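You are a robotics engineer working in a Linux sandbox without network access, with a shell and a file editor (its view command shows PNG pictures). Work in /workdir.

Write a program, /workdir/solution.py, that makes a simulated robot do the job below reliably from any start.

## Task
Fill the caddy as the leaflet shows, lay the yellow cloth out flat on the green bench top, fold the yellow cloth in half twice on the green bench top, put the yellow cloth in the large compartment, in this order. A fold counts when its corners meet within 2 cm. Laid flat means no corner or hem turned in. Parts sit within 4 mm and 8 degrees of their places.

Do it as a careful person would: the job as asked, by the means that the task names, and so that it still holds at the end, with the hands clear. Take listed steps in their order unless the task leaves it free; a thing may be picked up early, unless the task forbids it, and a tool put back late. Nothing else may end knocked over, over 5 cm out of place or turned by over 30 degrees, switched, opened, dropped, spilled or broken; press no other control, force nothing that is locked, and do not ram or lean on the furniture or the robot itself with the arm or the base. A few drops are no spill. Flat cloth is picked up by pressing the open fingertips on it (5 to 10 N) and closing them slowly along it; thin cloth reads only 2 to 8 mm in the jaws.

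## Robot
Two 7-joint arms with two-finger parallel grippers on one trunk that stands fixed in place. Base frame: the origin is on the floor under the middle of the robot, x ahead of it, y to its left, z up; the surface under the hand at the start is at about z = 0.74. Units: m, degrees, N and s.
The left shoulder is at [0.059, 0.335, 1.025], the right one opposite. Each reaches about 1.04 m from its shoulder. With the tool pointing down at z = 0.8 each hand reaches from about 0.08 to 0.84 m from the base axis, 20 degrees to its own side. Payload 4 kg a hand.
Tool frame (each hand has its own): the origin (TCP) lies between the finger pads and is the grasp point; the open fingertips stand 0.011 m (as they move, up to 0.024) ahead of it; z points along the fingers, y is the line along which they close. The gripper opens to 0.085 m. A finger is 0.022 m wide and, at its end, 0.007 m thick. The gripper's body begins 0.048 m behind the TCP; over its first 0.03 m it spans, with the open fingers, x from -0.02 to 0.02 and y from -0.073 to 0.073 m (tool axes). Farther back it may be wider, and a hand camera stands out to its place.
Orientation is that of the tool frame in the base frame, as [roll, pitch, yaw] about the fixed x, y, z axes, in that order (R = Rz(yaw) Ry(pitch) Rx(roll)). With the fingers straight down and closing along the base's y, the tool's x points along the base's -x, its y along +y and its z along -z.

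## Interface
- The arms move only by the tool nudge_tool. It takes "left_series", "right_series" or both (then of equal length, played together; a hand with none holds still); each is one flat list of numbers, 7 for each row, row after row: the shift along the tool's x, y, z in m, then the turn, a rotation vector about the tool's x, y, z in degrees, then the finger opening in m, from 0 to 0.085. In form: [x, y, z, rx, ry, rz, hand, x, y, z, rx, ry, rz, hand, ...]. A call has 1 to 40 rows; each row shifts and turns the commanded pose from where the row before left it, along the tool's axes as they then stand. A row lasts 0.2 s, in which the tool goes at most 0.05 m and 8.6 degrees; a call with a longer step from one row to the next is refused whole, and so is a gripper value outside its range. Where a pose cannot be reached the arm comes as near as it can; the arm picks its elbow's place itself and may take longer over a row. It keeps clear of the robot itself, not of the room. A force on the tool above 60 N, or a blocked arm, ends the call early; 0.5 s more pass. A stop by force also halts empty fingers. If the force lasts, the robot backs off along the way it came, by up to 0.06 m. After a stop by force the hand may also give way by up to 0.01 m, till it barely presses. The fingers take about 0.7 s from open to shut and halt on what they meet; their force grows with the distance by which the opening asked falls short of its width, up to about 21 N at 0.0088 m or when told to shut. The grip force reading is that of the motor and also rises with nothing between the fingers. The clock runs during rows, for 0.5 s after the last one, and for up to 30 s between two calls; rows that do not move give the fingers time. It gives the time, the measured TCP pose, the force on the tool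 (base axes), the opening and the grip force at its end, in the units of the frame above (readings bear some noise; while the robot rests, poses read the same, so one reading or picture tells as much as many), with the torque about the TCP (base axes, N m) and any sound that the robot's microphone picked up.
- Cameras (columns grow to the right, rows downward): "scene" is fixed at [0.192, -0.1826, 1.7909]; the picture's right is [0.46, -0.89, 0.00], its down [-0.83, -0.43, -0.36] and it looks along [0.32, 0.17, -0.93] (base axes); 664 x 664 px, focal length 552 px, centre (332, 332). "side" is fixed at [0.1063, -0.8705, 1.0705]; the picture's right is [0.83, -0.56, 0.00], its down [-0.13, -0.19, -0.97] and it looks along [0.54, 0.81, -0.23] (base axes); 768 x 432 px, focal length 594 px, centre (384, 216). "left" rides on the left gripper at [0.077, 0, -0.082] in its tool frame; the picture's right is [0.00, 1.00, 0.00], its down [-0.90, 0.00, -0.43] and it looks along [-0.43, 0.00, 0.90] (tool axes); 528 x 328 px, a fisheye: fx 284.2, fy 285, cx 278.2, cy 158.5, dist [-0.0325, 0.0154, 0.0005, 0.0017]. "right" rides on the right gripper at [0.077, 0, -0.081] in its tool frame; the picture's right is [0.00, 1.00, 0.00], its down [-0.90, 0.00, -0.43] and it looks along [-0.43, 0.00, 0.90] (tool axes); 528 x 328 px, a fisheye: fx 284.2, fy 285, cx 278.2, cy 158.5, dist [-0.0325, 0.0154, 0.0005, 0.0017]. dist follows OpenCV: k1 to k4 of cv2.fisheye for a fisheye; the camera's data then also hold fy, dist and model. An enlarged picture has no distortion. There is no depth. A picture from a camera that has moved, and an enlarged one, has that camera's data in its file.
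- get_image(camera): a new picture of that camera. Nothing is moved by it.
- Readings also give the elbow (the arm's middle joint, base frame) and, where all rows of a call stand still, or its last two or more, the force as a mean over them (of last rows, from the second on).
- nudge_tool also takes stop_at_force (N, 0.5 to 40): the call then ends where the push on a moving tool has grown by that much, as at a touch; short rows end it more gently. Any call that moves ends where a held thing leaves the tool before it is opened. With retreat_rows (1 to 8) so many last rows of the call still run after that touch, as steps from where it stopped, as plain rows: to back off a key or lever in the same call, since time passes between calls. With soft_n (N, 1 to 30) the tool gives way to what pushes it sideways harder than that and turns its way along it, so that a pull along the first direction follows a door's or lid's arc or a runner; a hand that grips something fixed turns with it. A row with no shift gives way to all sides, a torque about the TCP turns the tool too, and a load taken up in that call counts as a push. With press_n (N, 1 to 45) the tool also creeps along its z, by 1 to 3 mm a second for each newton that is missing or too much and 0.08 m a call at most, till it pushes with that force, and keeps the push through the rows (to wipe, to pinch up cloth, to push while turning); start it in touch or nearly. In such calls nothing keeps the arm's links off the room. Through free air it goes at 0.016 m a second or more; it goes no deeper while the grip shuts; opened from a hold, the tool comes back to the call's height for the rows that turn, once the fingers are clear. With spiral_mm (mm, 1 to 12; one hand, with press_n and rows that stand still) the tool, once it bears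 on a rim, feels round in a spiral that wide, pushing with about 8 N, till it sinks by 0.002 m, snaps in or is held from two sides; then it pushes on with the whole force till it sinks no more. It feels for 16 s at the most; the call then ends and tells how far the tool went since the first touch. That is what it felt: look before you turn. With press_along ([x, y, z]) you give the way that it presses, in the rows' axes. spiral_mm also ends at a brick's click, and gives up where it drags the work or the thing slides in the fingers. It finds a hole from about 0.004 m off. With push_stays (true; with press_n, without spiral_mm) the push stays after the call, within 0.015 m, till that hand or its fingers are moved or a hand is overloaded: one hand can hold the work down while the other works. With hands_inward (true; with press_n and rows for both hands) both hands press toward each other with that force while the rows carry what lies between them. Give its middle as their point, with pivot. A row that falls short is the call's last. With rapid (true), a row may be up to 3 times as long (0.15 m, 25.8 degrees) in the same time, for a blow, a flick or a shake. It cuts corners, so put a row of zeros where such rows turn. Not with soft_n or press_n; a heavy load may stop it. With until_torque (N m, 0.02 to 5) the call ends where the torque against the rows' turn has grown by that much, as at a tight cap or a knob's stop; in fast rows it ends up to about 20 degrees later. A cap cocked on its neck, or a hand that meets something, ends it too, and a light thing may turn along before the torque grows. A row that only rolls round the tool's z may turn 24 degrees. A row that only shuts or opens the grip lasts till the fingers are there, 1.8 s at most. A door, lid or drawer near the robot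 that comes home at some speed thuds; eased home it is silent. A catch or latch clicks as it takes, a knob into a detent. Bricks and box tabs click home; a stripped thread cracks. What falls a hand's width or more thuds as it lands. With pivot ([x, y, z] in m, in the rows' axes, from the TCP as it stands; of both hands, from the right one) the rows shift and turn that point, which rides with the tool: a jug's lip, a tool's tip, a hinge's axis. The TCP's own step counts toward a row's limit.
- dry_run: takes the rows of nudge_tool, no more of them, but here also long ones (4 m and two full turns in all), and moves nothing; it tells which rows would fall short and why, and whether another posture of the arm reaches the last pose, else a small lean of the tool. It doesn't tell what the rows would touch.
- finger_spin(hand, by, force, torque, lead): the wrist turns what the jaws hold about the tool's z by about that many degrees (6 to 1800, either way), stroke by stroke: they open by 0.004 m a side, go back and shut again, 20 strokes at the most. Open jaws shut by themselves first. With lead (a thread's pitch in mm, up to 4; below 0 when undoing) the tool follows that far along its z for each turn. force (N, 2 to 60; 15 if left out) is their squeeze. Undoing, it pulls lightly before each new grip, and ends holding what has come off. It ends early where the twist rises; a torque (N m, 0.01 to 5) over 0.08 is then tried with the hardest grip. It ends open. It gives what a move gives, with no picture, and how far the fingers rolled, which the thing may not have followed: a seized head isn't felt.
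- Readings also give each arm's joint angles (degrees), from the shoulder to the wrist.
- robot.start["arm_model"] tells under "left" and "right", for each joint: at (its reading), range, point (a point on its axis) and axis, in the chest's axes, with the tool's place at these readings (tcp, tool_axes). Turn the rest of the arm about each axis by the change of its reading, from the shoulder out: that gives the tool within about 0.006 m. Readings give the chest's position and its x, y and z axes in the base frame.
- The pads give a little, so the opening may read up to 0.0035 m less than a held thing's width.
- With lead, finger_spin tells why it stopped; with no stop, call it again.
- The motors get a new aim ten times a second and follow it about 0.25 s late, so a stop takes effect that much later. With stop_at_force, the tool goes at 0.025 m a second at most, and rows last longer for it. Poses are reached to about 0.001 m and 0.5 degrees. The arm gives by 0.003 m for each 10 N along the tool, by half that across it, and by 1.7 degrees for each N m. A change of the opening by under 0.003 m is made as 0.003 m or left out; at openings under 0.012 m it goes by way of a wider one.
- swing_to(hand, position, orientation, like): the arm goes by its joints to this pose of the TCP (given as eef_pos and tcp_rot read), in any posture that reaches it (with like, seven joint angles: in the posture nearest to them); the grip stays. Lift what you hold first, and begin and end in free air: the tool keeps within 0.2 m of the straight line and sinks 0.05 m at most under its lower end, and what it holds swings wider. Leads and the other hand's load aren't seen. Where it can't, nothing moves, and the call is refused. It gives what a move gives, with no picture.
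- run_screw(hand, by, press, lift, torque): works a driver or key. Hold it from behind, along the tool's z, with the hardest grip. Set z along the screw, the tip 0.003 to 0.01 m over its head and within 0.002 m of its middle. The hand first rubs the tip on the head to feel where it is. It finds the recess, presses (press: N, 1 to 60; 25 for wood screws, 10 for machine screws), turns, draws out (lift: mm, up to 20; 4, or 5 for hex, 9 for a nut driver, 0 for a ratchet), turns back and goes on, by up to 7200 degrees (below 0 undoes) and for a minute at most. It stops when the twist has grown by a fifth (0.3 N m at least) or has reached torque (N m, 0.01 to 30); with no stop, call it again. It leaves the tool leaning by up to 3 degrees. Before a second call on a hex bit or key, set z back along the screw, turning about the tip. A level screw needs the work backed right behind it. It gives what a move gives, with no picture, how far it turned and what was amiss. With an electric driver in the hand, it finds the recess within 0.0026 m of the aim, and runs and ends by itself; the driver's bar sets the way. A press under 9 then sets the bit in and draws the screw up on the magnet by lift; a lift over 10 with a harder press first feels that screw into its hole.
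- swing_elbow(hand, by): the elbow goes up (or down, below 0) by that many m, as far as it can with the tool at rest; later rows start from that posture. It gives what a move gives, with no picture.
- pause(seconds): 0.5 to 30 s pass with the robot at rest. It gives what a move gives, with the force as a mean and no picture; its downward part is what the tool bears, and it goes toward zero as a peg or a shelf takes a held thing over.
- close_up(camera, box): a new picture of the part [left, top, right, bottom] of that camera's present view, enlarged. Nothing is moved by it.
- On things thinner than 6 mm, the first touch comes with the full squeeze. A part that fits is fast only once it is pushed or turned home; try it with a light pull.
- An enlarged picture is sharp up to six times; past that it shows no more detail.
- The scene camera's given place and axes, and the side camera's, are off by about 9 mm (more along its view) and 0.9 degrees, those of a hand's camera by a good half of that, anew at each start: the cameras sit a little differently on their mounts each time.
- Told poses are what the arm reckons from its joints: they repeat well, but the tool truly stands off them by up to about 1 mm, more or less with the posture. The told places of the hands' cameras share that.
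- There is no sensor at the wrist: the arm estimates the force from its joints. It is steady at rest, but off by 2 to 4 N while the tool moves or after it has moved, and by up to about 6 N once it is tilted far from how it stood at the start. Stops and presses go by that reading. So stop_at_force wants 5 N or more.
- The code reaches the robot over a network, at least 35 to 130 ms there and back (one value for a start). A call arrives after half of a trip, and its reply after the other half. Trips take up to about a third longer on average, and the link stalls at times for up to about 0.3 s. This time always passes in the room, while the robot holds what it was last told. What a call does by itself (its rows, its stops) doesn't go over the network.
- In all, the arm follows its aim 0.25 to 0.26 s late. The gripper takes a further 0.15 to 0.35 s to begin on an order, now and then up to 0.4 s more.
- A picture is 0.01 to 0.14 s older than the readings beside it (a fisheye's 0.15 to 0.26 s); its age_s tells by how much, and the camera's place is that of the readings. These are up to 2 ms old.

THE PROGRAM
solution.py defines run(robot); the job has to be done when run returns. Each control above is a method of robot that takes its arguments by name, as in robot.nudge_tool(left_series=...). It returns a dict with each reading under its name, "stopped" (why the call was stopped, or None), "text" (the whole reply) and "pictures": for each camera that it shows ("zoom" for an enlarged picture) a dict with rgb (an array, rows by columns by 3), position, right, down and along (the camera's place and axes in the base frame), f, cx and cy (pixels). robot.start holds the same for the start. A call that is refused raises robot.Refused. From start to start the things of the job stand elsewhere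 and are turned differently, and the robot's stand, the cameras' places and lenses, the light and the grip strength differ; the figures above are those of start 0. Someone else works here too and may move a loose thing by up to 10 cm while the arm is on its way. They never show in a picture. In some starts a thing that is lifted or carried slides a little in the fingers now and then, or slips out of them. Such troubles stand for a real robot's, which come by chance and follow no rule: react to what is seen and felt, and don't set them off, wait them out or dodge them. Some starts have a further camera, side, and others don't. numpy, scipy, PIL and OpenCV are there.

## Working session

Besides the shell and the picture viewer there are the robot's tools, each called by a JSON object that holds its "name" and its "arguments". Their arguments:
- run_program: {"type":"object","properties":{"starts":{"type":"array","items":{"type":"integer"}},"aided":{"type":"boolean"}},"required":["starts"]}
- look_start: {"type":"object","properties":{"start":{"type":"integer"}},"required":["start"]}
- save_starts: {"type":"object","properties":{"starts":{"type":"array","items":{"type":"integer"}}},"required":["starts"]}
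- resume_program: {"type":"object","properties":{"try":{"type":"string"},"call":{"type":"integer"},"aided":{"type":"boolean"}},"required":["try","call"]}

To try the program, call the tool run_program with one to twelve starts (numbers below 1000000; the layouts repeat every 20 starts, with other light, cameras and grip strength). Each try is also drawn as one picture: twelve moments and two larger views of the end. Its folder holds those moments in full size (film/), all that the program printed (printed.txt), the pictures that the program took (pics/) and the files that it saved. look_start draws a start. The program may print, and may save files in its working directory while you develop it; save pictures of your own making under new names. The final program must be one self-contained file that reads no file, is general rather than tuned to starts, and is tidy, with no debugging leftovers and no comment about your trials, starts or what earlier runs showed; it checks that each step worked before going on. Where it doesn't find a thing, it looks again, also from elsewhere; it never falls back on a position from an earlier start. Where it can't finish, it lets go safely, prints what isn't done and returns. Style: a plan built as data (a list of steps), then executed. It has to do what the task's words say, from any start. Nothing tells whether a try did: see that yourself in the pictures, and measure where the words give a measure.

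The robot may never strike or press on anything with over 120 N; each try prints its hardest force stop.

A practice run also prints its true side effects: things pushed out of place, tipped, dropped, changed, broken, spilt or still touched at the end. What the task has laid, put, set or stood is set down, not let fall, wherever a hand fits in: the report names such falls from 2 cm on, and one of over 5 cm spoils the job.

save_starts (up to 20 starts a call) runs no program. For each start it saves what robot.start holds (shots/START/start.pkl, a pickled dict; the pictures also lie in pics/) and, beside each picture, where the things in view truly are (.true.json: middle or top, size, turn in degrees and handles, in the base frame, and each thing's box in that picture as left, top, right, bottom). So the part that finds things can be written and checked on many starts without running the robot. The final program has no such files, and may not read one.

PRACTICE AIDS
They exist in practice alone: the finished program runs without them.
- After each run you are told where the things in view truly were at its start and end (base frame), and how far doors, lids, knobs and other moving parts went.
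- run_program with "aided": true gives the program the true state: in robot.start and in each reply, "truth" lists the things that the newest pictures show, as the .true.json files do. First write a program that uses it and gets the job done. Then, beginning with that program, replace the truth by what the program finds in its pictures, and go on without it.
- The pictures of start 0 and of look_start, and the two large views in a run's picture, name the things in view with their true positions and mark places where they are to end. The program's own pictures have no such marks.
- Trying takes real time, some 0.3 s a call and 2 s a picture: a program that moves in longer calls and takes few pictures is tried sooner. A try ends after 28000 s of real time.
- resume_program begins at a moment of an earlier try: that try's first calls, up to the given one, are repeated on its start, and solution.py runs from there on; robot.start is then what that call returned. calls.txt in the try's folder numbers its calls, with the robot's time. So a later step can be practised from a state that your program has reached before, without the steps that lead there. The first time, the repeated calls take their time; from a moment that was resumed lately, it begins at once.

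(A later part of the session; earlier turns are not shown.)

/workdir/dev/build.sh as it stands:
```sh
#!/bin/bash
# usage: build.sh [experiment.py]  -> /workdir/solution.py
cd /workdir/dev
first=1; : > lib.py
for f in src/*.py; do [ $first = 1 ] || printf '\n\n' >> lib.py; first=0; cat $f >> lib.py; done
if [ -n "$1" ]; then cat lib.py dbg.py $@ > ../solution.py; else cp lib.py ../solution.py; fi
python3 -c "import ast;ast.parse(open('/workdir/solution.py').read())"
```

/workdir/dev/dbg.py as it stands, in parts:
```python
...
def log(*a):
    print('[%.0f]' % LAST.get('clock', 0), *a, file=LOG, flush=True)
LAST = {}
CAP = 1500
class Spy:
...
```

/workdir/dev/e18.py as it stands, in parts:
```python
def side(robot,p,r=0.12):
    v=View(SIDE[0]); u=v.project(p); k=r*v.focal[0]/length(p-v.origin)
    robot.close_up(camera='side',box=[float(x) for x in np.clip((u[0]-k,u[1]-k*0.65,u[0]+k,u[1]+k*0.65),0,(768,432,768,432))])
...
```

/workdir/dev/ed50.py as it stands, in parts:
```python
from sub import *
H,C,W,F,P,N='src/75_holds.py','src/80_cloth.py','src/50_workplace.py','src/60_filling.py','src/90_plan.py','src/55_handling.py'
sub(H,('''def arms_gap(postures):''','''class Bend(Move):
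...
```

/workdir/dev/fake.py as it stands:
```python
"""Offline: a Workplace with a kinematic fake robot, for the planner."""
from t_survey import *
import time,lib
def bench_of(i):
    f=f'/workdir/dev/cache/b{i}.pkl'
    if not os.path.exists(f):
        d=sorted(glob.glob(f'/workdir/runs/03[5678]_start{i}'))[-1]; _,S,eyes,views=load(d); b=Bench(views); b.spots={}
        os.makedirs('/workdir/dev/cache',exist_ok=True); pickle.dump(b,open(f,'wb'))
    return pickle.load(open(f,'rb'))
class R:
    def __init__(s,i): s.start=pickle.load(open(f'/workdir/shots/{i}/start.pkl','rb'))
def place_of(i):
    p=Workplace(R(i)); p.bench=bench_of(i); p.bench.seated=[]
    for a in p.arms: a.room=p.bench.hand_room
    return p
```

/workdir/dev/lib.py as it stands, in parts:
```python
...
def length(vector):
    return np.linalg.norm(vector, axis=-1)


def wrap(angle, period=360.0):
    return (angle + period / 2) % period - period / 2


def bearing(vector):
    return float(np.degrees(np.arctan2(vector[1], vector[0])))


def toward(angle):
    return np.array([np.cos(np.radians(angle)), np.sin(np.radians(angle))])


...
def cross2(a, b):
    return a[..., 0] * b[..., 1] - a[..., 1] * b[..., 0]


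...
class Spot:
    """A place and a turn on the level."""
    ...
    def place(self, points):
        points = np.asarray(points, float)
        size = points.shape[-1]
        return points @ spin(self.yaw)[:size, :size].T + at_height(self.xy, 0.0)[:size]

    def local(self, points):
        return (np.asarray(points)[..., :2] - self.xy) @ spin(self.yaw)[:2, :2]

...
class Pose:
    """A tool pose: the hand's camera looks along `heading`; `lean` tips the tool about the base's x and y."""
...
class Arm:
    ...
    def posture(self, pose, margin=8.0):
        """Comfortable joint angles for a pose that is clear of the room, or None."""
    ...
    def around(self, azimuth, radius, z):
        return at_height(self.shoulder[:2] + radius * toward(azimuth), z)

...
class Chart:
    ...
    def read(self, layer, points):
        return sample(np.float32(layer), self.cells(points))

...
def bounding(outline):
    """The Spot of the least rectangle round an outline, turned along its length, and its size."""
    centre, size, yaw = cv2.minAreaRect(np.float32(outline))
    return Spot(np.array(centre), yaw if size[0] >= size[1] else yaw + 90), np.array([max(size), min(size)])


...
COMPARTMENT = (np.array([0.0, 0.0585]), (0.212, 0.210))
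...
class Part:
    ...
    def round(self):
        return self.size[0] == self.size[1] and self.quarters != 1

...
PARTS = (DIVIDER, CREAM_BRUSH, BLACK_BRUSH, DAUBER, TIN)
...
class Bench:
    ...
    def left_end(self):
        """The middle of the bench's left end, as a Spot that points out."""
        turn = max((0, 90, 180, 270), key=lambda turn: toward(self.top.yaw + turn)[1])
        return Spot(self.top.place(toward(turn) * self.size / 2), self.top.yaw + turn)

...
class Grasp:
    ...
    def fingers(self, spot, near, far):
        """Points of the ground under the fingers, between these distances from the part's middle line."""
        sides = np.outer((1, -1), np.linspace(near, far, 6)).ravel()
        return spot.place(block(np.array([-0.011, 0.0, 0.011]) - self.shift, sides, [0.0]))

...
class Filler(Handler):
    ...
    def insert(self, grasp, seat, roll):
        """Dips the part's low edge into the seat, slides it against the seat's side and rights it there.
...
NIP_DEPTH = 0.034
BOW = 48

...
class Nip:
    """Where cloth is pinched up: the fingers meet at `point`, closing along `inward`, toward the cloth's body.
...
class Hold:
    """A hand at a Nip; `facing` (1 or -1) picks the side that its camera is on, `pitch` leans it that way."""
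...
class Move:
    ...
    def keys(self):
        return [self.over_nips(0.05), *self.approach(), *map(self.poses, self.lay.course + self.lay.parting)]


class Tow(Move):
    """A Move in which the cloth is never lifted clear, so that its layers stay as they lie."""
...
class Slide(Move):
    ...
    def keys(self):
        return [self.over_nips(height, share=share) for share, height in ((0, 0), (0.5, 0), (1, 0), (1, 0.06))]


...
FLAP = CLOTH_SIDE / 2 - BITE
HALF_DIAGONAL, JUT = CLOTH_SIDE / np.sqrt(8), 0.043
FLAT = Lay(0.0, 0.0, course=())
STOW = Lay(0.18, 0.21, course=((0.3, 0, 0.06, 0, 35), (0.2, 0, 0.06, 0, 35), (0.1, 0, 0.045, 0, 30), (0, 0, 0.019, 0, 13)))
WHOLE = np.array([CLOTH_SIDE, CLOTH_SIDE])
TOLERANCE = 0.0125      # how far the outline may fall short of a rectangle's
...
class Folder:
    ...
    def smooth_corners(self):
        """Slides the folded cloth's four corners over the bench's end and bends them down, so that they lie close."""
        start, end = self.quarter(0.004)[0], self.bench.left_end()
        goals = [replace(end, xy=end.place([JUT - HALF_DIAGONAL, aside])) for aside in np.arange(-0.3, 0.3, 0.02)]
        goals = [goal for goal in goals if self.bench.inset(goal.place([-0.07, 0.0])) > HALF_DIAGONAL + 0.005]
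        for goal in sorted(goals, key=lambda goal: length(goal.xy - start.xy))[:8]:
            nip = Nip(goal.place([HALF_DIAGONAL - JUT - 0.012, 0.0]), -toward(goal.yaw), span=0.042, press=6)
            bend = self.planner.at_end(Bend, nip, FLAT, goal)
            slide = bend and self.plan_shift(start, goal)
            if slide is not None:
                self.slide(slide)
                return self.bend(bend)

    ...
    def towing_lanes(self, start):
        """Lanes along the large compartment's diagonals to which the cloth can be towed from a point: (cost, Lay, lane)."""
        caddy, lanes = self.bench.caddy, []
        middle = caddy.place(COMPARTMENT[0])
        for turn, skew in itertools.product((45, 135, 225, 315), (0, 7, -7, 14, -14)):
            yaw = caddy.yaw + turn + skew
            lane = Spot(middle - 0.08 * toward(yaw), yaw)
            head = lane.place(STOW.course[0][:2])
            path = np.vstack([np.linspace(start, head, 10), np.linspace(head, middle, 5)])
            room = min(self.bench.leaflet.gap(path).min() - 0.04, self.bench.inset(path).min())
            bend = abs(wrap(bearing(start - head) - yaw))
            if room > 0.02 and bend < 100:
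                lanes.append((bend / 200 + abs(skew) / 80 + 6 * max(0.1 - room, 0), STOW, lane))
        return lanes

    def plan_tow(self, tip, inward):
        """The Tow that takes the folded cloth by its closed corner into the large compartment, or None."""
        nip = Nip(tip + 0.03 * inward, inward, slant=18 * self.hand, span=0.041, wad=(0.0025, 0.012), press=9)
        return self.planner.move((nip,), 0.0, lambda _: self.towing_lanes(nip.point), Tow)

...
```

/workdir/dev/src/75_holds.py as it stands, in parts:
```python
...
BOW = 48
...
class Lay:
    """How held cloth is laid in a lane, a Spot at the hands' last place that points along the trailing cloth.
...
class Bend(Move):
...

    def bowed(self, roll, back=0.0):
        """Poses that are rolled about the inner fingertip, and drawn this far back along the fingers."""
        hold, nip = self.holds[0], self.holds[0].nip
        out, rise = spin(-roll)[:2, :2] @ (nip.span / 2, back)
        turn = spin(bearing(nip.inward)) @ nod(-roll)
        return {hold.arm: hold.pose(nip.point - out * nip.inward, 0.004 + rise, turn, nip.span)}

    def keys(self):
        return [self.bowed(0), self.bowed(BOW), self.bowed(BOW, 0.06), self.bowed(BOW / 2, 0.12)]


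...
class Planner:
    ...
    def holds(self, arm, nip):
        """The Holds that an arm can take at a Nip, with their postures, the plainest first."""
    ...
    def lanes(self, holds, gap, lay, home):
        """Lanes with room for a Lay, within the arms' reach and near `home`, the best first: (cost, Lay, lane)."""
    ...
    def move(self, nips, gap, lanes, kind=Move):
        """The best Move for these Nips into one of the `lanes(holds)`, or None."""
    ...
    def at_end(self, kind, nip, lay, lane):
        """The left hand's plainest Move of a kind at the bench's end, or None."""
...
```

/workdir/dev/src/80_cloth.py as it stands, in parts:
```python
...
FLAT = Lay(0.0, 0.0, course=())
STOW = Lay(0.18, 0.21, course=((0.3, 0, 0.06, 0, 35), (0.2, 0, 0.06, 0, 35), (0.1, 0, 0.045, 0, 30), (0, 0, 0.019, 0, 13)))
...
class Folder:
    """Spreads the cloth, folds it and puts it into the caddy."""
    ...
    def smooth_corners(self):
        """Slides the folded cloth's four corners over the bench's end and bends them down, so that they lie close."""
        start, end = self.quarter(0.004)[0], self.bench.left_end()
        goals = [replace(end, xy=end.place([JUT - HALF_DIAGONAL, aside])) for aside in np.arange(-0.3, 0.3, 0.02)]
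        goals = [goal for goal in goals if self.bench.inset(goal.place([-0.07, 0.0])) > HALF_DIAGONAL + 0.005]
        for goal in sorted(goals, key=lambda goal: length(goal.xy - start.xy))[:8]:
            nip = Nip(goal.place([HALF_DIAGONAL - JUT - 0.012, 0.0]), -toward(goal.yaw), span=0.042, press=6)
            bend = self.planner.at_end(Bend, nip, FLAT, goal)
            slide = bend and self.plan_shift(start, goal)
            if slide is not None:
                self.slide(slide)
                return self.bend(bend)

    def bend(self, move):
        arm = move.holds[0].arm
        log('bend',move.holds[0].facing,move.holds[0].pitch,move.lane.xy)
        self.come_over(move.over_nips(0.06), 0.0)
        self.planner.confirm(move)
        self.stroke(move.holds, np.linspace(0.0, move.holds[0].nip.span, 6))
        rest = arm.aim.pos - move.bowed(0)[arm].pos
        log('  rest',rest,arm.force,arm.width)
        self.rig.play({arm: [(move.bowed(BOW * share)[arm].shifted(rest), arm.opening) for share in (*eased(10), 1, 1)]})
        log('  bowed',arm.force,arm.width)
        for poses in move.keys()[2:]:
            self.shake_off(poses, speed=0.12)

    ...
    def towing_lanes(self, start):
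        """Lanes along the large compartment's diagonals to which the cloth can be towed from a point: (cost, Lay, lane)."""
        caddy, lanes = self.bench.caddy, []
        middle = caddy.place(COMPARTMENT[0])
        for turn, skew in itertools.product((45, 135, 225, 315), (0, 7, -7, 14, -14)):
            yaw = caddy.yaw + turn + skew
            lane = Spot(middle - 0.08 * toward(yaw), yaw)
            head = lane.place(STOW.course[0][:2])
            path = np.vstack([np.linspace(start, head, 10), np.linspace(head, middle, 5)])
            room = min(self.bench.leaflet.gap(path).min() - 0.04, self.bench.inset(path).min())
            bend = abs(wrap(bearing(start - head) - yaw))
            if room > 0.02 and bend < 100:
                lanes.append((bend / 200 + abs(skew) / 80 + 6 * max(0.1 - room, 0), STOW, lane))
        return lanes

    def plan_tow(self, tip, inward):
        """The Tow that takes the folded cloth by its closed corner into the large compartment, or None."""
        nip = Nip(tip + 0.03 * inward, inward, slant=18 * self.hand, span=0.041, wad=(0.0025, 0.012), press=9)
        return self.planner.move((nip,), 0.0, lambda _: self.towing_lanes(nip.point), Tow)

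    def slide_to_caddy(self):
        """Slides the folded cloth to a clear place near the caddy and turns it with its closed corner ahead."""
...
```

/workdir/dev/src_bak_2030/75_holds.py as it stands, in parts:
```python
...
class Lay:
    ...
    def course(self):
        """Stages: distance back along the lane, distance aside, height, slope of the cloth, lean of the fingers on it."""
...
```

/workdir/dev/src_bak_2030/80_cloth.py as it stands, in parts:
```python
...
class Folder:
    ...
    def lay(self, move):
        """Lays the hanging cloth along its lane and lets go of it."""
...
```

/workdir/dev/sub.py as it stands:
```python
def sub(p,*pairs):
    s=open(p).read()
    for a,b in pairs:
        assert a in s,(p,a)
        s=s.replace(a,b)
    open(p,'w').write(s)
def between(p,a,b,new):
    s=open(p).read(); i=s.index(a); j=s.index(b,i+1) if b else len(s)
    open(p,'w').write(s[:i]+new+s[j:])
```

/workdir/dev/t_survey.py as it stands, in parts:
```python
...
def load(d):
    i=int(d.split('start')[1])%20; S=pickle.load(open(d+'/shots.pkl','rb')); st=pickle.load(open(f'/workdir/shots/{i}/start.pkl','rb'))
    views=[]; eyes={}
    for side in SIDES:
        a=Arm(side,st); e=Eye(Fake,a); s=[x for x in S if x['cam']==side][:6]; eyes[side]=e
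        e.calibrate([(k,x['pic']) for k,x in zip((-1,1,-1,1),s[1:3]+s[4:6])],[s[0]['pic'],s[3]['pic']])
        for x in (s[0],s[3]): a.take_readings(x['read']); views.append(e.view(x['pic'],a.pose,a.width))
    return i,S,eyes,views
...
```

View /workdir/my/a.png

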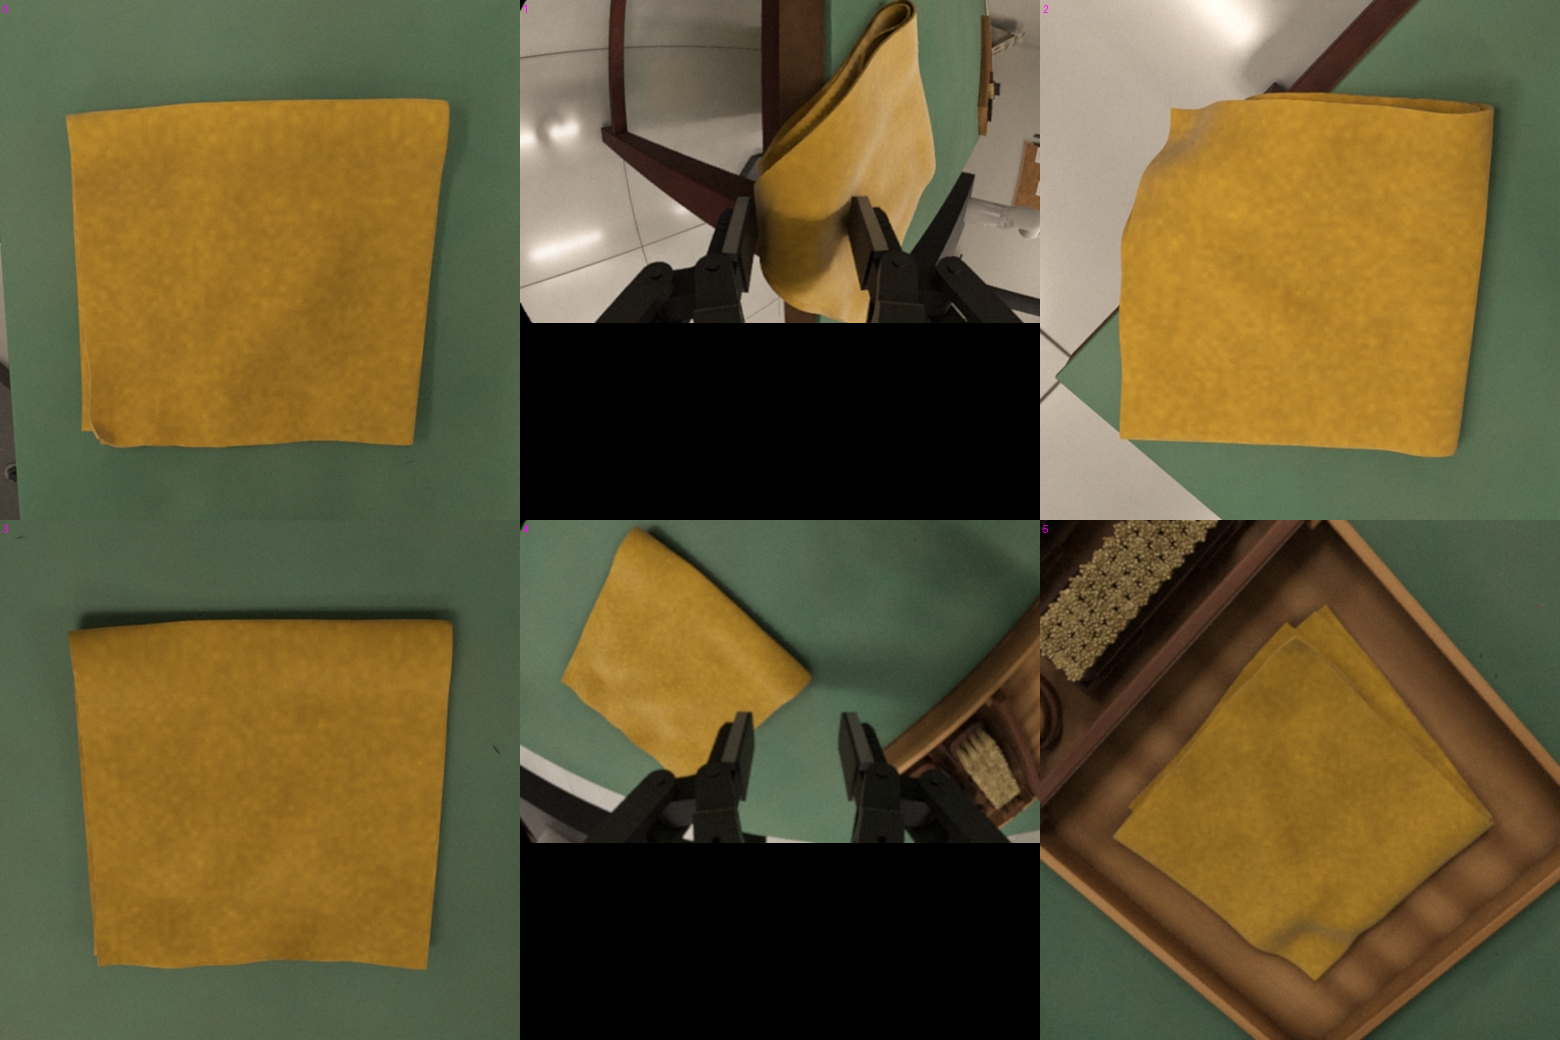

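```bash
cd /workdir/dev; cat > shear.py <<'EOF'
import pickle,sys,glob,re,numpy as np
from lib import *
for d in sorted(sum((glob.glob('/workdir/runs/'+a) for a in sys.argv[1:]),[])):
    try: S,M=pickle.load(open(d+'/sheets.pkl','rb'))
    except Exception: continue
    L=open(d+'/log.txt').read()
    for i in range(len(S)-1):
        a,b=S[i]['truth'],S[i+1]['truth']
        if not a or not b: continue
        c,e=np.array(a['own_corners']),np.array(b['own_corners'])
        if np.ptp(c[:,:2],axis=0).max()>0.06 or np.ptp(e[:,:2],axis=0).max()>0.07 or e[:,2].min()<0.7455 or c[:,2].min()>0.745: continue
        ms=[m for m in M if S[i]['n']<=m[0]<S[i+1]['n']]
        if not ms: continue
        m=ms[-1]; order=np.argsort(c[:,2]+e[:,2]); out=[]
        for s,k in ((S[i],c),(S[i+1],e)):
            sp,size=bounding(s['line']); v=k[:,:2].mean(0)-sp.xy
            yaw=min((sp.yaw+t for t in (45,135,225,315)),key=lambda y:abs(wrap(y-bearing(v))))
            q=np.int32(np.round(1000*Spot(k[order[0],:2],yaw).local(k[order]))); out.append((q,yaw,size,np.int32(1000*(k[order,2]-k[:,2].min()))))
        print(d[14:],'lane rel %4.0f bend %4.0f'%(wrap(out[1][1]-m[3]),wrap(m[3]-out[0][1])),'along',out[0][0][1:,0],out[1][0][1:,0],'across',out[0][0][1:,1],out[1][0][1:,1],'z',out[0][3][1:],out[1][3][1:],(out[1][2]*1000).round(),'order',order)
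EOF
python3 shear.py '1[1-4]*'; grep -n "slant" src_bak_*/80_cloth.py | grep -i "nip = " | cut -c1-200
```

```text
118_start46 lane rel   12 bend   -2 along [4 6 4] [ 1 -1  1] across [ 1 11  0] [-1  7 -2] z [2 4 8] [2 6 9] [158. 158.] order [3 2 0 1]
120_start113 lane rel    8 bend  -12 along [-3 -4 -7] [ -2  -6 -11] across [ -8  -9 -12] [ -5  -8 -12] z [1 3 9] [3 4 8] [161. 156.] order [0 3 2 1]
120_start114 lane rel  -17 bend   63 along [-4 -2 -4] [ 8 12 -7] across [11 14 28] [-14  -6  27] z [ 0  1 13] [2 2 3] [166. 157.] order [2 0 1 3]
120_start117 lane rel  -10 bend   21 along [-2 -2 -6] [-19  -5 -28] across [-2  3 18] [ 7  6 29] z [ 1  2 16] [ 3  3 17] [166. 150.] order [0 2 1 3]
120_start118 lane rel   -5 bend   36 along [-3 -2 -6] [ -3 -11 -13] across [ 8 10 12] [ 5 13 16] z [0 5 6] [0 6 8] [163. 153.] order [0 1 2 3]
120_start123 lane rel   10 bend  -10 along [ 1 -1 -1] [ 1 -7 -7] across [-16 -11   3] [-13  -9  -6] z [3 6 6] [5 6 7] [159. 157.] order [3 2 1 0]
123_start46 lane rel   12 bend   -1 along [4 5 7] [1 1 0] across [ 3  2 10] [0 0 6] z [2 7 6] [ 2  8 11] [160. 159.] order [3 2 1 0]
125_start124 lane rel  -12 bend   69 along [-18   3   1] [-3 -2 -8] across [ 20  -4 -15] [-6  1 -9] z [ 4  5 17] [ 0  6 16] [158. 154.] order [2 3 1 0]
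125_start125 lane rel   -6 bend  -56 along [ 4 -1 -4] [ -9  -6 -17] across [-13 -14  -8] [-17 -10 -10] z [ 8  6 10] [ 5 10  8] [169. 153.] order [2 0 3 1]
125_start127 lane rel  -17 bend   98 along [ 3  4 -4] [  0  -1 -11] across [ -7  -7 -15] [ 0  1 -6] z [ 1  8 21] [ 3  9 21] [157. 155.] order [1 0 3 2]
125_start133 lane rel    7 bend   -7 along [-7 -5 -8] [ -6  -6 -13] across [10 -5  3] [ 9 -7 -1] z [ 1  2 11] [0 1 8] [158. 155.] order [3 0 2 1]
135_start137 lane rel  -17 bend    9 along [-1  2 -3] [-1  4 -3] across [1 6 1] [2 6 2] z [2 2 4] [1 2 4] [158. 157.] order [1 2 3 0]
135_start140 lane rel   -3 bend    3 along [-1  4 -5] [-1  1 -9] across [21 18 10] [17 16 11] z [ 8  9 11] [ 8 10 11] [162. 157.] order [2 1 0 3]
135_start146 lane rel    4 bend   79 along [ 2  5 -3] [ -1  -6 -16] across [ 8  8 -5] [ 5 11  2] z [ 1  1 14] [ 1  4 17] [164. 151.] order [2 1 0 3]
135_start147 lane rel  -10 bend   95 along [18  6  7] [ -5   0 -14] across [ -2  12 -10] [15 16 11] z [ 6  9 14] [13 16 15] [164. 163.] order [0 2 1 3]
141_start46 lane rel   -3 bend    6 along [ 0  4 -4] [ -1  -2 -12] across [ 1  4 -4] [2 6 4] z [ 3 11 15] [ 5 11 17] [157. 153.] order [2 3 0 1]
145_start149 lane rel   13 bend    4 along [  2 -10  -6] [  1   0 -11] across [ -3 -14   0] [-4 -8 -4] z [ 1  1 22] [ 1  1 18] [162. 157.] order [1 2 3 0]
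145_start150 lane rel   -1 bend   72 along [ -3 -20 -15] [ -3 -20 -26] across [  3 -19   6] [  0 -18   0] z [ 0  0 20] [ 1  3 30] [158. 154.] order [0 3 2 1]
145_start151 lane rel  -13 bend   17 along [-2 17 15] [14 15  8] across [-25 -24 -23] [-23 -22 -20] z [ 0  0 12] [ 5  7 13] [159. 159.] order [1 3 0 2]
145_start152 lane rel   22 bend   16 along [-24   1   2] [-7  1  1] across [-29   0 -10] [-15  -2  -9] z [ 8 16 27] [ 0  9 17] [164. 163.] order [1 3 2 0]
145_start154 lane rel   -3 bend    3 along [-16  -6 -40] [-16  -4 -44] across [-5  5 14] [-4  0 13] z [ 4 14 33] [ 4 11 29] [154. 150.] order [0 2 1 3]
149_start154 lane rel    1 bend    2 along [-2 -3 -4] [ -7  -3 -13] across [7 3 2] [19  5 14] z [ 2  2 15] [ 2  4 18] [172. 160.] order [1 3 0 2]
src_bak_0010/80_cloth.py:430:        nip = Nip(tip + 0.03 * inward, inward, slant=9 * self.hand, span=0.041, wad=(0.0009, 0.012), press=9)
src_bak_0120/80_cloth.py:434:        nip = Nip(tip + 0.03 * inward, inward, slant=9 * self.hand, span=0.041, wad=(0.0009, 0.012), press=9)
src_bak_0300/80_cloth.py:468:        nip = Nip(tip + 0.03 * inward, inward, slant=9 * self.hand, span=0.041, wad=(0.0025, 0.012), press=9)
src_bak_0335/80_cloth.py:468:        nip = Nip(tip + 0.03 * inward, inward, slant=9 * self.hand, span=0.041, wad=(0.0025, 0.012), press=9)
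```

```bash
cd /workdir/dev; cat > ed51.py <<'EOF'
from sub import *
H,C='src/75_holds.py','src/80_cloth.py'
sub(H,('BOW = 48','BOW = 55'))
sub(C,('slant=18 * self.hand','slant=8 * self.hand'),('np.sqrt(8), 0.043','np.sqrt(8), 0.04'),
('HALF_DIAGONAL - JUT - 0.012, 0.0]), -toward(goal.yaw), span=0.042','HALF_DIAGONAL - JUT - 0.009, 0.0]), -toward(goal.yaw), span=0.037'),
('''            yaw = caddy.yaw + turn + skew
            lane = Spot(middle - 0.08 * toward(yaw), yaw)
''','''            yaw = caddy.yaw + turn + skew + VEER * self.hand
            lane = Spot(middle - 0.08 * toward(yaw - VEER * self.hand), yaw)
'''),
('WHOLE = np','VEER = 10               # how far the towed cloth trails to one side, as one of its edges is the stiffest\nWHOLE = np'))
sub('dbg.py',('CAP = 1500','CAP = 1400'))
EOF
python3 ed51.py; ./build.sh empty.py; python3 - <<'EOF'
import pickle,glob,re,numpy as np,sys
sys.path.insert(0,'/workdir/dev')
from lib import *
# hand of each stow in 145: from the order of the layers' creases is unknown, so take it from the flip and fold 1 lanes
for d in sorted(glob.glob('/workdir/runs/145*')):
    L=open(d+'/log.txt').read().splitlines(); closed=None
    for l in L:
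        m=re.match(r"\[\d+\] move \[\(.*\), \(.*\)\] 0.262 \[.*\] (-?\d+) face",l)
        if m: closed=float(m[1])+180
        m=re.match(r"\[\d+\] slide .* (-?\d+)$",l)
        if m and closed is not None: closed+=float(m[1])
        m=re.match(r"\[\d+\] flip .* (-?\d+)$",l)
        if m: print(d[-12:],'hand',np.sign(cross2(toward(closed),toward(float(m[1])))))
EOF
(timeout 200 python3 t_bend.py 0 1 2 3 4 5 6 7 8 9 & timeout 200 python3 t_bend.py 10 11 12 13 14 15 16 17 18 19; wait) | cut -d' ' -f1,8-
```

```text
145_start148 hand 1.0
145_start148 hand 1.0
145_start149 hand -1.0
145_start150 hand -1.0
145_start151 hand 1.0
145_start152 hand -1.0
145_start153 hand 1.0
145_start153 hand -1.0
145_start154 hand 1.0
145_start154 hand -1.0
145_start155 hand -1.0
145_start155 hand -1.0
145_start157 hand -1.0
145_start157 hand -1.0
145_start158 hand 1.0
145_start159 hand -1.0
10 || x0.44 flip p10 NO BEND || x0.42 flip p10 NO BEND
0 || x0.44 flip p0 slide l p0 bend x0.44 f1 p0 t0.2 berth turn -6 p0 tow r p0 t2.1 || x0.42 flip p0 slide l p0 bend x0.44 f1 p0 t0.3 berth turn -17 p0 tow r p0 t2.1
11 || x0.42 flip p0 slide l p0 bend x0.42 f1 p0 t0.2 berth turn -3 p0 tow r p-10 t2.1 || x0.44 flip p0 slide l p0 bend x0.44 f1 p0 t0.2 berth turn 14 p0 tow r p0 t1.2
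1 || x0.43 flip p0 slide l p0 bend x0.43 f-1 p10 t0.3 berth turn -3 p0 tow r p0 t1.7 || x0.43 flip p0 slide l p0 bend x0.43 f-1 p10 t0.3 berth turn 20 p0 tow r p0 t0.9
12 || x0.47 flip p10 NO BEND || x0.47 flip p20 NO BEND
2 || x0.43 flip p0 slide l p0 bend x0.43 f-1 p10 t0.2 berth turn -8 p0 tow r p0 t0.8 || x0.43 flip p0 slide l p0 bend x0.43 f-1 p10 t0.2 berth turn 9 p0 tow r p0 t0.8
13 || x0.43 flip p0 slide l p0 bend x0.43 f1 p0 t0.1 berth turn 6 p0 tow r p0 t0.8 || x0.43 flip p0 slide l p0 bend x0.43 f1 p0 t0.1 berth turn 26 p0 tow r p0 t0.8
3 || x0.43 flip p0 slide l p0 bend x0.43 f-1 p10 t0.2 berth turn -5 p0 tow r p0 t0.8 || x0.43 flip p0 slide l p0 bend x0.43 f-1 p10 t0.1 berth turn 10 p0 tow r p0 t0.8
14 || x0.44 flip p0 slide l p0 bend x0.44 f-1 p10 t0.2 berth turn 8 p0 tow r p0 t0.8 || x0.42 flip p0 slide l p0 bend x0.44 f-1 p10 t0.1 berth turn 8 p0 tow r p0 t0.8
4 || x0.43 flip p0 slide l p0 bend x0.43 f-1 p10 t0.1 berth turn 4 p0 tow r p0 t0.8 || x0.43 flip p0 slide l p0 bend x0.43 f-1 p10 t0.1 berth turn 18 p0 tow r p0 t0.8
5 || x0.42 flip p0 slide l p0 bend x0.42 f-1 p0 t0.2 berth turn -3 p0 tow r p0 t1.0 || x0.44 flip p0 slide l p0 bend x0.44 f-1 p0 t0.2 berth turn -4 p0 tow r p0 t1.0
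6 || x0.44 flip p0 slide l p0 bend x0.44 f1 p0 t0.1 berth turn -3 p0 tow r p0 t0.8 || x0.42 flip p0 slide l p0 bend x0.44 f1 p0 t0.2 berth turn 26 p0 tow r p0 t0.8
7 || x0.44 flip p0 slide l p0 bend x0.44 f-1 p20 t0.2 berth turn -14 p0 tow l p10 t0.7 || x0.42 flip p10 slide l p0 bend x0.44 f-1 p20 t0.2 berth turn 2 p0 tow r p0 t0.7
8 || x0.43 flip p0 slide l p0 bend x0.43 f-1 p10 t0.2 berth turn 21 p0 tow r p0 t0.8 || x0.43 flip p0 slide l p0 bend x0.43 f-1 p10 t0.1 berth turn -2 p0 tow r p0 t0.9
9 || x0.42 flip p0 slide l p0 bend x0.42 f-1 p10 t0.2 berth turn -8 p0 tow r p0 t0.7 || x0.42 flip p0 slide l p0 bend x0.42 f-1 p10 t0.1 berth turn 0 p0 tow r p0 t0.7
15 || x0.47 flip p0 slide l p0 bend x0.49 f1 p0 t0.1 | no hand can slide it toward the caddy || x0.47 flip p0 slide l p0 bend x0.49 f1 p0 t0.1 berth turn 12 p0 tow r p10 t0.8
16 || x0.43 flip p0 slide l p0 bend x0.43 f-1 p10 t0.1 berth turn -4 p0 tow r p0 t0.7 || x0.43 flip p0 slide l p0 bend x0.43 f-1 p10 t0.1 berth turn -12 p0 tow r p0 t0.7
17 || x0.43 flip p0 slide l p0 bend x0.43 f-1 p10 t0.1 berth turn -11 p0 tow r p0 t0.6 || x0.43 flip p0 slide l p0 bend x0.43 f-1 p10 t0.1 berth turn 3 p0 tow r p0 t0.6
18 || x0.44 flip p0 slide l p0 bend x0.44 f1 p0 t0.1 berth turn -0 p0 tow r p0 t0.8 || x0.42 flip p0 slide l p0 bend x0.42 f1 p0 t0.1 berth turn -17 p0 tow r p0 t0.8
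19 || x0.43 flip p0 slide l p0 bend x0.43 f1 p0 t0.1 berth turn 18 p0 tow r p0 t0.7 || x0.43 flip p0 slide l p0 bend x0.43 f1 p0 t0.1 berth turn 2 p0 tow r p0 t0.7
```

```bash
cd /workdir/dev; cat > ed52.py <<'EOF'
from sub import *
H,C='src/75_holds.py','src/80_cloth.py'
sub(H,('BOW = 55\n',''),
('''    def bowed(self, roll, back=0.0):
        """Poses that are rolled about the inner fingertip, and drawn this far back along the fingers."""
        hold, nip = self.holds[0], self.holds[0].nip
''','''    def bowed(self, share, back=0.0):
        """Poses with a share of the Lay's roll about the inner fingertip, drawn this far back along the fingers."""
        hold, nip, roll = self.holds[0], self.holds[0].nip, share * self.lay.course[-1][-1]
'''),
('self.bowed(BOW), self.bowed(BOW, 0.06), self.bowed(BOW / 2, 0.12)','self.bowed(1), self.bowed(1, 0.06), self.bowed(0.5, 0.12)'))
sub(C,('move.bowed(BOW * share)','move.bowed(share)'),
('''        for goal in sorted(goals, key=lambda goal: length(goal.xy - start.xy))[:8]:
''','''        for roll, goal in itertools.product((55, 48, 40), sorted(goals, key=lambda goal: length(goal.xy - start.xy))[:8]):
'''),
('at_end(Bend, nip, FLAT, goal)','at_end(Bend, nip, replace(FLAT, course=((0, 0, 0, 0, roll),)), goal)'),
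("log('bend',","log('bend',move.lay.course[-1][-1],"))
EOF
python3 ed52.py; ./build.sh empty.py; python3 t_bend.py 10 12; cat > t15.py <<'EOF'
from fake import *
lib.log=lambda *a: None
p=place_of(15); p.bench.seated=list(PARTS); F=Folder(p)
for a in p.arms:
    home=Pose(a.around(a.sign*47,0.40,1.02),a.sign*110); a.aim=a.pose=home; a.joints=a.posture(home)
print(p.bench.caddy,p.bench.caddy.place(COMPARTMENT[0]),p.bench.top,p.bench.left_end(),F.home)
F.hand=1; e=p.bench.left_end(); q=Spot(np.array([0.49,e.xy[1]-0.064]),e.yaw); F.quarter=lambda s=0:(q,None); F.slide=lambda m:print('ok')
pt,ps=F.plan_tow,F.plan_shift
def a(t,i):
    r=pt(t,i); print('tow',t.round(2),round(bearing(i)),[(round(c,2),round(l.yaw),l.xy.round(2).tolist()) for c,_,l in sorted(F.towing_lanes(t+0.03*i),key=lambda l:l[0])][:3],r is not None); return r
def b(s,g):
    r=ps(s,g); print('  shift',r is not None); return r
F.plan_tow,F.plan_shift=a,b
try: F.slide_to_caddy()
except Spoilt as e: print(e)
EOF
python3 t15.py | head -30
```

```text
10 l h90 l15 l h90 l15 || x0.44 flip p10 slide l p0 bend x0.44 f-1 p20 t1.6 berth turn 6 p0 tow r p0 t1.2 || x0.42 flip p10 slide l p0 bend x0.44 f-1 p20 t2.8 berth turn -8 p0 tow r p0 t1.6
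12 l h90 l15 l h90 l15 || x0.47 flip p10 slide l p0 bend x0.49 f-1 p20 t2.4 berth turn -2 p0 tow r p0 t1.5 || x0.47 flip p20 slide l p0 bend x0.49 f-1 p20 t2.4 berth turn 16 p0 tow r p0 t0.7
Spot(xy=array([ 0.6337, -0.4448]), yaw=np.float64(274.91717467133674)) [ 0.692  -0.4398] Spot(xy=array([ 0.73  , -0.1005]), yaw=90.0) Spot(xy=array([0.73 , 0.549]), yaw=90.0) [0.6  0.05]
tow [ 0.51 -0.28] 79 [(np.float64(0.33), 496, [0.74, -0.5]), (np.float64(0.35), 510, [0.75, -0.49]), (np.float64(0.37), 503, [0.75, -0.5])] False
tow [ 0.5  -0.25] 88 [(np.float64(0.31), 496, [0.74, -0.5]), (np.float64(0.31), 510, [0.75, -0.49]), (np.float64(0.32), 503, [0.75, -0.5])] False
tow [ 0.52 -0.27] 71 [(np.float64(0.39), 510, [0.75, -0.49]), (np.float64(0.42), 496, [0.74, -0.5]), (np.float64(0.43), 503, [0.75, -0.5])] False
tow [ 0.5  -0.23] 88 [(np.float64(0.31), 510, [0.75, -0.49]), (np.float64(0.33), 503, [0.75, -0.5]), (np.float64(0.33), 496, [0.74, -0.5])] False
tow [ 0.5 -0.2] 88 [(np.float64(0.31), 510, [0.75, -0.49]), (np.float64(0.33), 503, [0.75, -0.5]), (np.float64(0.35), 496, [0.74, -0.5])] False
tow [ 0.5 -0.3] 77 [(np.float64(0.25), 496, [0.74, -0.5]), (np.float64(0.36), 510, [0.75, -0.49]), (np.float64(0.36), 503, [0.75, -0.5])] False
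tow [ 0.5  -0.18] 89 [(np.float64(0.31), 510, [0.75, -0.49]), (np.float64(0.34), 503, [0.75, -0.5]), (np.float64(0.36), 496, [0.74, -0.5])] False
tow [ 0.51 -0.13] 84 [(np.float64(0.33), 510, [0.75, -0.49]), (np.float64(0.37), 503, [0.75, -0.5]), (np.float64(0.4), 496, [0.74, -0.5])] False
tow [ 0.5  -0.15] 89 [(np.float64(0.31), 510, [0.75, -0.49]), (np.float64(0.34), 503, [0.75, -0.5]), (np.float64(0.36), 496, [0.74, -0.5])] False
tow [ 0.51 -0.3 ] 68 [(np.float64(0.4), 496, [0.74, -0.5]), (np.float64(0.41), 510, [0.75, -0.49]), (np.float64(0.44), 503, [0.75, -0.5])] False
tow [ 0.53 -0.13] 80 [(np.float64(0.35), 510, [0.75, -0.49]), (np.float64(0.39), 503, [0.75, -0.5]), (np.float64(0.42), 496, [0.74, -0.5])] False
tow [ 0.55 -0.15] 74 [(np.float64(0.38), 510, [0.75, -0.49]), (np.float64(0.42), 503, [0.75, -0.5]), (np.float64(0.46), 496, [0.74, -0.5])] False
tow [ 0.53 -0.1 ] 81 [(np.float64(0.35), 510, [0.75, -0.49]), (np.float64(0.39), 503, [0.75, -0.5]), (np.float64(0.42), 496, [0.74, -0.5])] False
tow [ 0.52 -0.29] 60 [(np.float64(0.45), 510, [0.75, -0.49]), (np.float64(0.5), 503, [0.75, -0.5]), (np.float64(0.53), 496, [0.74, -0.5])] False
tow [ 0.57 -0.21] 59 [(np.float64(0.46), 510, [0.75, -0.49]), (np.float64(0.51), 503, [0.75, -0.5]), (np.float64(0.56), 496, [0.74, -0.5])] False
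tow [ 0.52 -0.05] 85 [(np.float64(0.32), 510, [0.75, -0.49]), (np.float64(0.36), 503, [0.75, -0.5]), (np.float64(0.4), 496, [0.74, -0.5])] False
tow [ 0.55 -0.1 ] 77 [(np.float64(0.37), 510, [0.75, -0.49]), (np.float64(0.41), 503, [0.75, -0.5]), (np.float64(0.45), 496, [0.74, -0.5])] False
tow [ 0.58 -0.17] 64 [(np.float64(0.43), 510, [0.75, -0.49]), (np.float64(0.48), 503, [0.75, -0.5]), (np.float64(0.52), 496, [0.74, -0.5])] False
tow [ 0.52 -0.03] 86 [(np.float64(0.32), 510, [0.75, -0.49]), (np.float64(0.36), 503, [0.75, -0.5]), (np.float64(0.4), 496, [0.74, -0.5])] False
tow [ 0.57 -0.1 ] 73 [(np.float64(0.39), 510, [0.75, -0.49]), (np.float64(0.43), 503, [0.75, -0.5]), (np.float64(0.47), 496, [0.74, -0.5])] False
no hand can slide it toward the caddy
```

```bash
cd /workdir/dev; cat >> t15.py <<'EOF'
print('----')
F.plan_tow,F.plan_shift=pt,ps
arm=p.rig.right; print(arm.links)
nip=Nip(np.array([0.5,-0.2]),toward(88),slant=8,span=0.041)
for c,lay,lane in F.towing_lanes(nip.point):
    out=[]
    for facing in (1,-1):
        for pitch in (0,10,-10,20,-20,30,-30):
            m=Tow((Hold(arm,nip,facing,pitch),),0.0,lay,lane)
            out.append('%d/%d:'%(facing,pitch)+''.join('+' if arm.posture(k[arm],5) is not None else '.' for k in m.keys()))
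    print(round(lane.yaw)%360,lane.xy.round(2),*out)
EOF
python3 t15.py | sed -n '/----/,$p'
```

```text
----
[0.4207 0.3143 0.3095]
150 [ 0.75 -0.49] 1/0:+++++.... 1/10:+++++.... 1/-10:++++..... 1/20:+++++.... 1/-20:++++..... 1/30:+++++.... 1/-30:++++..... -1/0:+++++.... -1/10:++++..... -1/-10:+++++.... -1/20:++++..... -1/-20:+++++.... -1/30:++++..... -1/-30:+++++....
157 [ 0.76 -0.48] 1/0:++++..... 1/10:+++++.... 1/-10:++++..... 1/20:+++++.... 1/-20:++++..... 1/30:+++++.... 1/-30:++++..... -1/0:++++..... -1/10:++++..... -1/-10:+++++.... -1/20:++++..... -1/-20:+++++.... -1/30:++++..... -1/-30:+++++....
143 [ 0.75 -0.5 ] 1/0:+++++.... 1/10:+++++.... 1/-10:++++..... 1/20:+++++.... 1/-20:++++..... 1/30:++++++... 1/-30:++++..... -1/0:+++++.... -1/10:++++..... -1/-10:+++++.... -1/20:++++..... -1/-20:+++++.... -1/30:++++..... -1/-30:++++++...
164 [ 0.76 -0.47] 1/0:++++..... 1/10:++++..... 1/-10:+++++.... 1/20:++++..... 1/-20:+++++.... 1/30:+++++.... 1/-30:+++++.... -1/0:++++..... -1/10:+++++.... -1/-10:++++..... -1/20:+++++.... -1/-20:++++..... -1/30:+++++.... -1/-30:+++++....
136 [ 0.74 -0.5 ] 1/0:+++++.... 1/10:+++++.... 1/-10:++++..... 1/20:++++++..+ 1/-20:++++..... 1/30:+++++++.+ 1/-30:+++...... -1/0:+++++.... -1/10:++++..... -1/-10:+++++.... -1/20:++++..... -1/-20:++++++..+ -1/30:+++...... -1/-30:+++++++.+
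```

```bash
cd /workdir/dev; cat > ed53.py <<'EOF'
from sub import *
H,C='src/75_holds.py','src/80_cloth.py'
sub(C,('''WHOLE = np''','''WHOLE = np'''),
('''VEER = 10 ''','''FAR_STOW = Lay(0.18, 0.21, course=(*STOW.course[:2], (0.1, 0, 0.045, 0, 15), (0, 0, 0.019, 0, 0)))
VEER = 10 '''),
('''                lanes.append((bend / 200 + abs(skew) / 80 + 6 * max(0.1 - room, 0), STOW, lane))
''','''                cost = bend / 200 + abs(skew) / 80 + 6 * max(0.1 - room, 0)
                lanes += [(cost, STOW, lane), (cost + 0.25, FAR_STOW, lane)]
'''))
EOF
python3 ed53.py; ./build.sh empty.py; python3 t15.py | head -3; cat > t_berth.py <<'EOF'
from fake import *
import sys
lib.log=lambda *a: None
for i in map(int,sys.argv[1:]):
    p=place_of(i); p.bench.seated=list(PARTS); F=Folder(p); out=str(i); c0=p.bench.caddy
    for a in p.arms:
        home=Pose(a.around(a.sign*47,0.40,1.02),a.sign*110); a.aim=a.pose=home; a.joints=a.posture(home)
    e=p.bench.left_end(); q=Spot(np.array([0.46,e.xy[1]-0.064]),e.yaw); F.quarter=lambda s=0:(q,None); got=[]; F.slide=got.append
    for F.hand,d in itertools.product((1,-1),((0,0),(0.02,-0.02))):
        p.bench.caddy=replace(c0,xy=c0.xy+d); t=time.time()
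        try:
            F.slide_to_caddy(); m=got[-1]
            turn=wrap(m.lane.yaw-bearing(m.holds[0].nip.inward)); b=Spot(m.lane.xy,q.yaw+turn); w=F.plan_tow(b.place([-0.1036,0]),toward(b.yaw))
            out+=f' | {w.holds[0].arm.side[0]} p{w.holds[0].pitch} {"FAR" if w.lay is FAR_STOW else ""} bend {wrap(w.lane.yaw-b.yaw):.0f} t{time.time()-t:.1f}'
        except Spoilt as ex: out+=' | FAIL'
    print(out,flush=True)
EOF
(timeout 100 python3 t_berth.py 0 1 2 3 4 5 6 7 8 9 & timeout 100 python3 t_berth.py 15 10 11 12 13 14 16 17 18 19; wait)
```

```text
Spot(xy=array([ 0.6337, -0.4448]), yaw=np.float64(274.91717467133674)) [ 0.692  -0.4398] Spot(xy=array([ 0.73  , -0.1005]), yaw=90.0) Spot(xy=array([0.73 , 0.549]), yaw=90.0) [0.6  0.05]
tow [ 0.51 -0.28] 79 [(np.float64(0.33), 496, [0.74, -0.5]), (np.float64(0.35), 510, [0.75, -0.49]), (np.float64(0.37), 503, [0.75, -0.5])] True
  shift True
0 | r p0  bend -15 t1.8 | r p0  bend -22 t0.8 | r p0  bend 45 t1.3 | r p0  bend 45 t1.8
15 | r p0 FAR bend 57 t2.7 | r p10 FAR bend 50 t3.0 | r p10  bend 20 t2.0 | r p20  bend 5 t2.0
1 | r p0  bend 28 t1.6 | r p0  bend 28 t1.6 | r p0  bend -2 t1.4 | r p0  bend -1 t0.7
2 | r p0  bend 23 t0.9 | r p0  bend 32 t1.1 | r p0  bend 1 t1.5 | r p0  bend 2 t1.6
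10 | r p0  bend -11 t1.8 | r p0  bend 64 t1.9 | r p0  bend 45 t1.7 | r p0  bend 38 t1.7
3 | r p0  bend 24 t1.8 | r p0  bend 24 t1.9 | r p0  bend 3 t1.7 | r p0  bend -3 t1.6
11 | r p-10  bend 26 t2.2 | r p-10  bend 19 t1.3 | r p0  bend -4 t1.3 | r p0  bend -1 t1.9
12 | r p0  bend 32 t1.5 | r p0  bend 33 t0.8 | r p0  bend 8 t1.1 | r p0  bend -0 t1.4
4 | r p0  bend 25 t1.6 | r p0  bend 18 t1.8 | r p0  bend -1 t1.7 | r p0  bend 0 t1.5
13 | r p0  bend 35 t1.1 | r p0  bend 1 t1.5 | r p0  bend 2 t1.2 | r p0  bend 3 t1.1
5 | r p0  bend 3 t1.4 | r p0  bend -3 t1.5 | r p0  bend -3 t1.5 | r p0  bend -10 t2.1
14 | r p0  bend 19 t1.4 | r p0  bend 12 t1.5 | r p0  bend -1 t1.5 | r p0  bend 0 t1.3
6 | r p0  bend 40 t1.8 | r p0  bend 34 t1.4 | r p0  bend 4 t1.3 | r p0  bend 2 t1.6
16 | r p0  bend -9 t1.2 | r p0  bend -16 t1.2 | r p0  bend 48 t1.5 | r p0  bend 40 t1.3
7 | l p10  bend -6 t1.6 | l p20  bend -20 t1.8 | r p0  bend 35 t1.8 | r p0  bend 8 t2.1
17 | r p0  bend -5 t1.7 | r p0  bend -3 t1.6 | r p0  bend -25 t2.1 | r p0  bend -24 t2.1
8 | r p0  bend 0 t2.8 | r p0  bend 1 t1.1 | r p0  bend 3 t1.2 | r p0  bend -3 t1.3
18 | r p0  bend -2 t3.2 | r p0  bend -1 t2.6 | r p0  bend -6 t1.7 | r p0  bend -14 t1.3
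9 | r p0  bend 23 t1.7 | r p0  bend 17 t1.7 | r p0  bend 1 t1.4 | r p0  bend 3 t1.0
19 | r p0  bend 3 t2.1 | r p0  bend -4 t1.3 | r p0  bend -1 t1.9 | r p0  bend 1 t2.8
```

```bash
cd /workdir/dev; sed -i 's/start, end = self.quarter(0.004)\[0\]/start, end = self.quarter(0.02)[0]/' src/80_cloth.py; ./build.sh empty.py; cat empty.py; tail -3 ../solution.py; cp -r src src_bak_0353
```

```text
    v=View({**CAMERA_AXES,'position':CAMERA_PLACE,'rgb':np.zeros((328,528,3)),'f':284,'cx':278,'cy':158,'model':'fisheye','dist':[-0.0325,0.0154,0.0005,0.0017]})
    q=(np.array(p)-arm.pose.pos)@arm.pose.axes; u=v.project(q); k=r*284/length(q-CAMERA_PLACE)
    place.rig.robot.close_up(camera=arm.side,box=[float(x) for x in np.clip((u[0]-k,u[1]-k*0.7,u[0]+k,u[1]+k*0.7),0,(528,328,528,328))])
```

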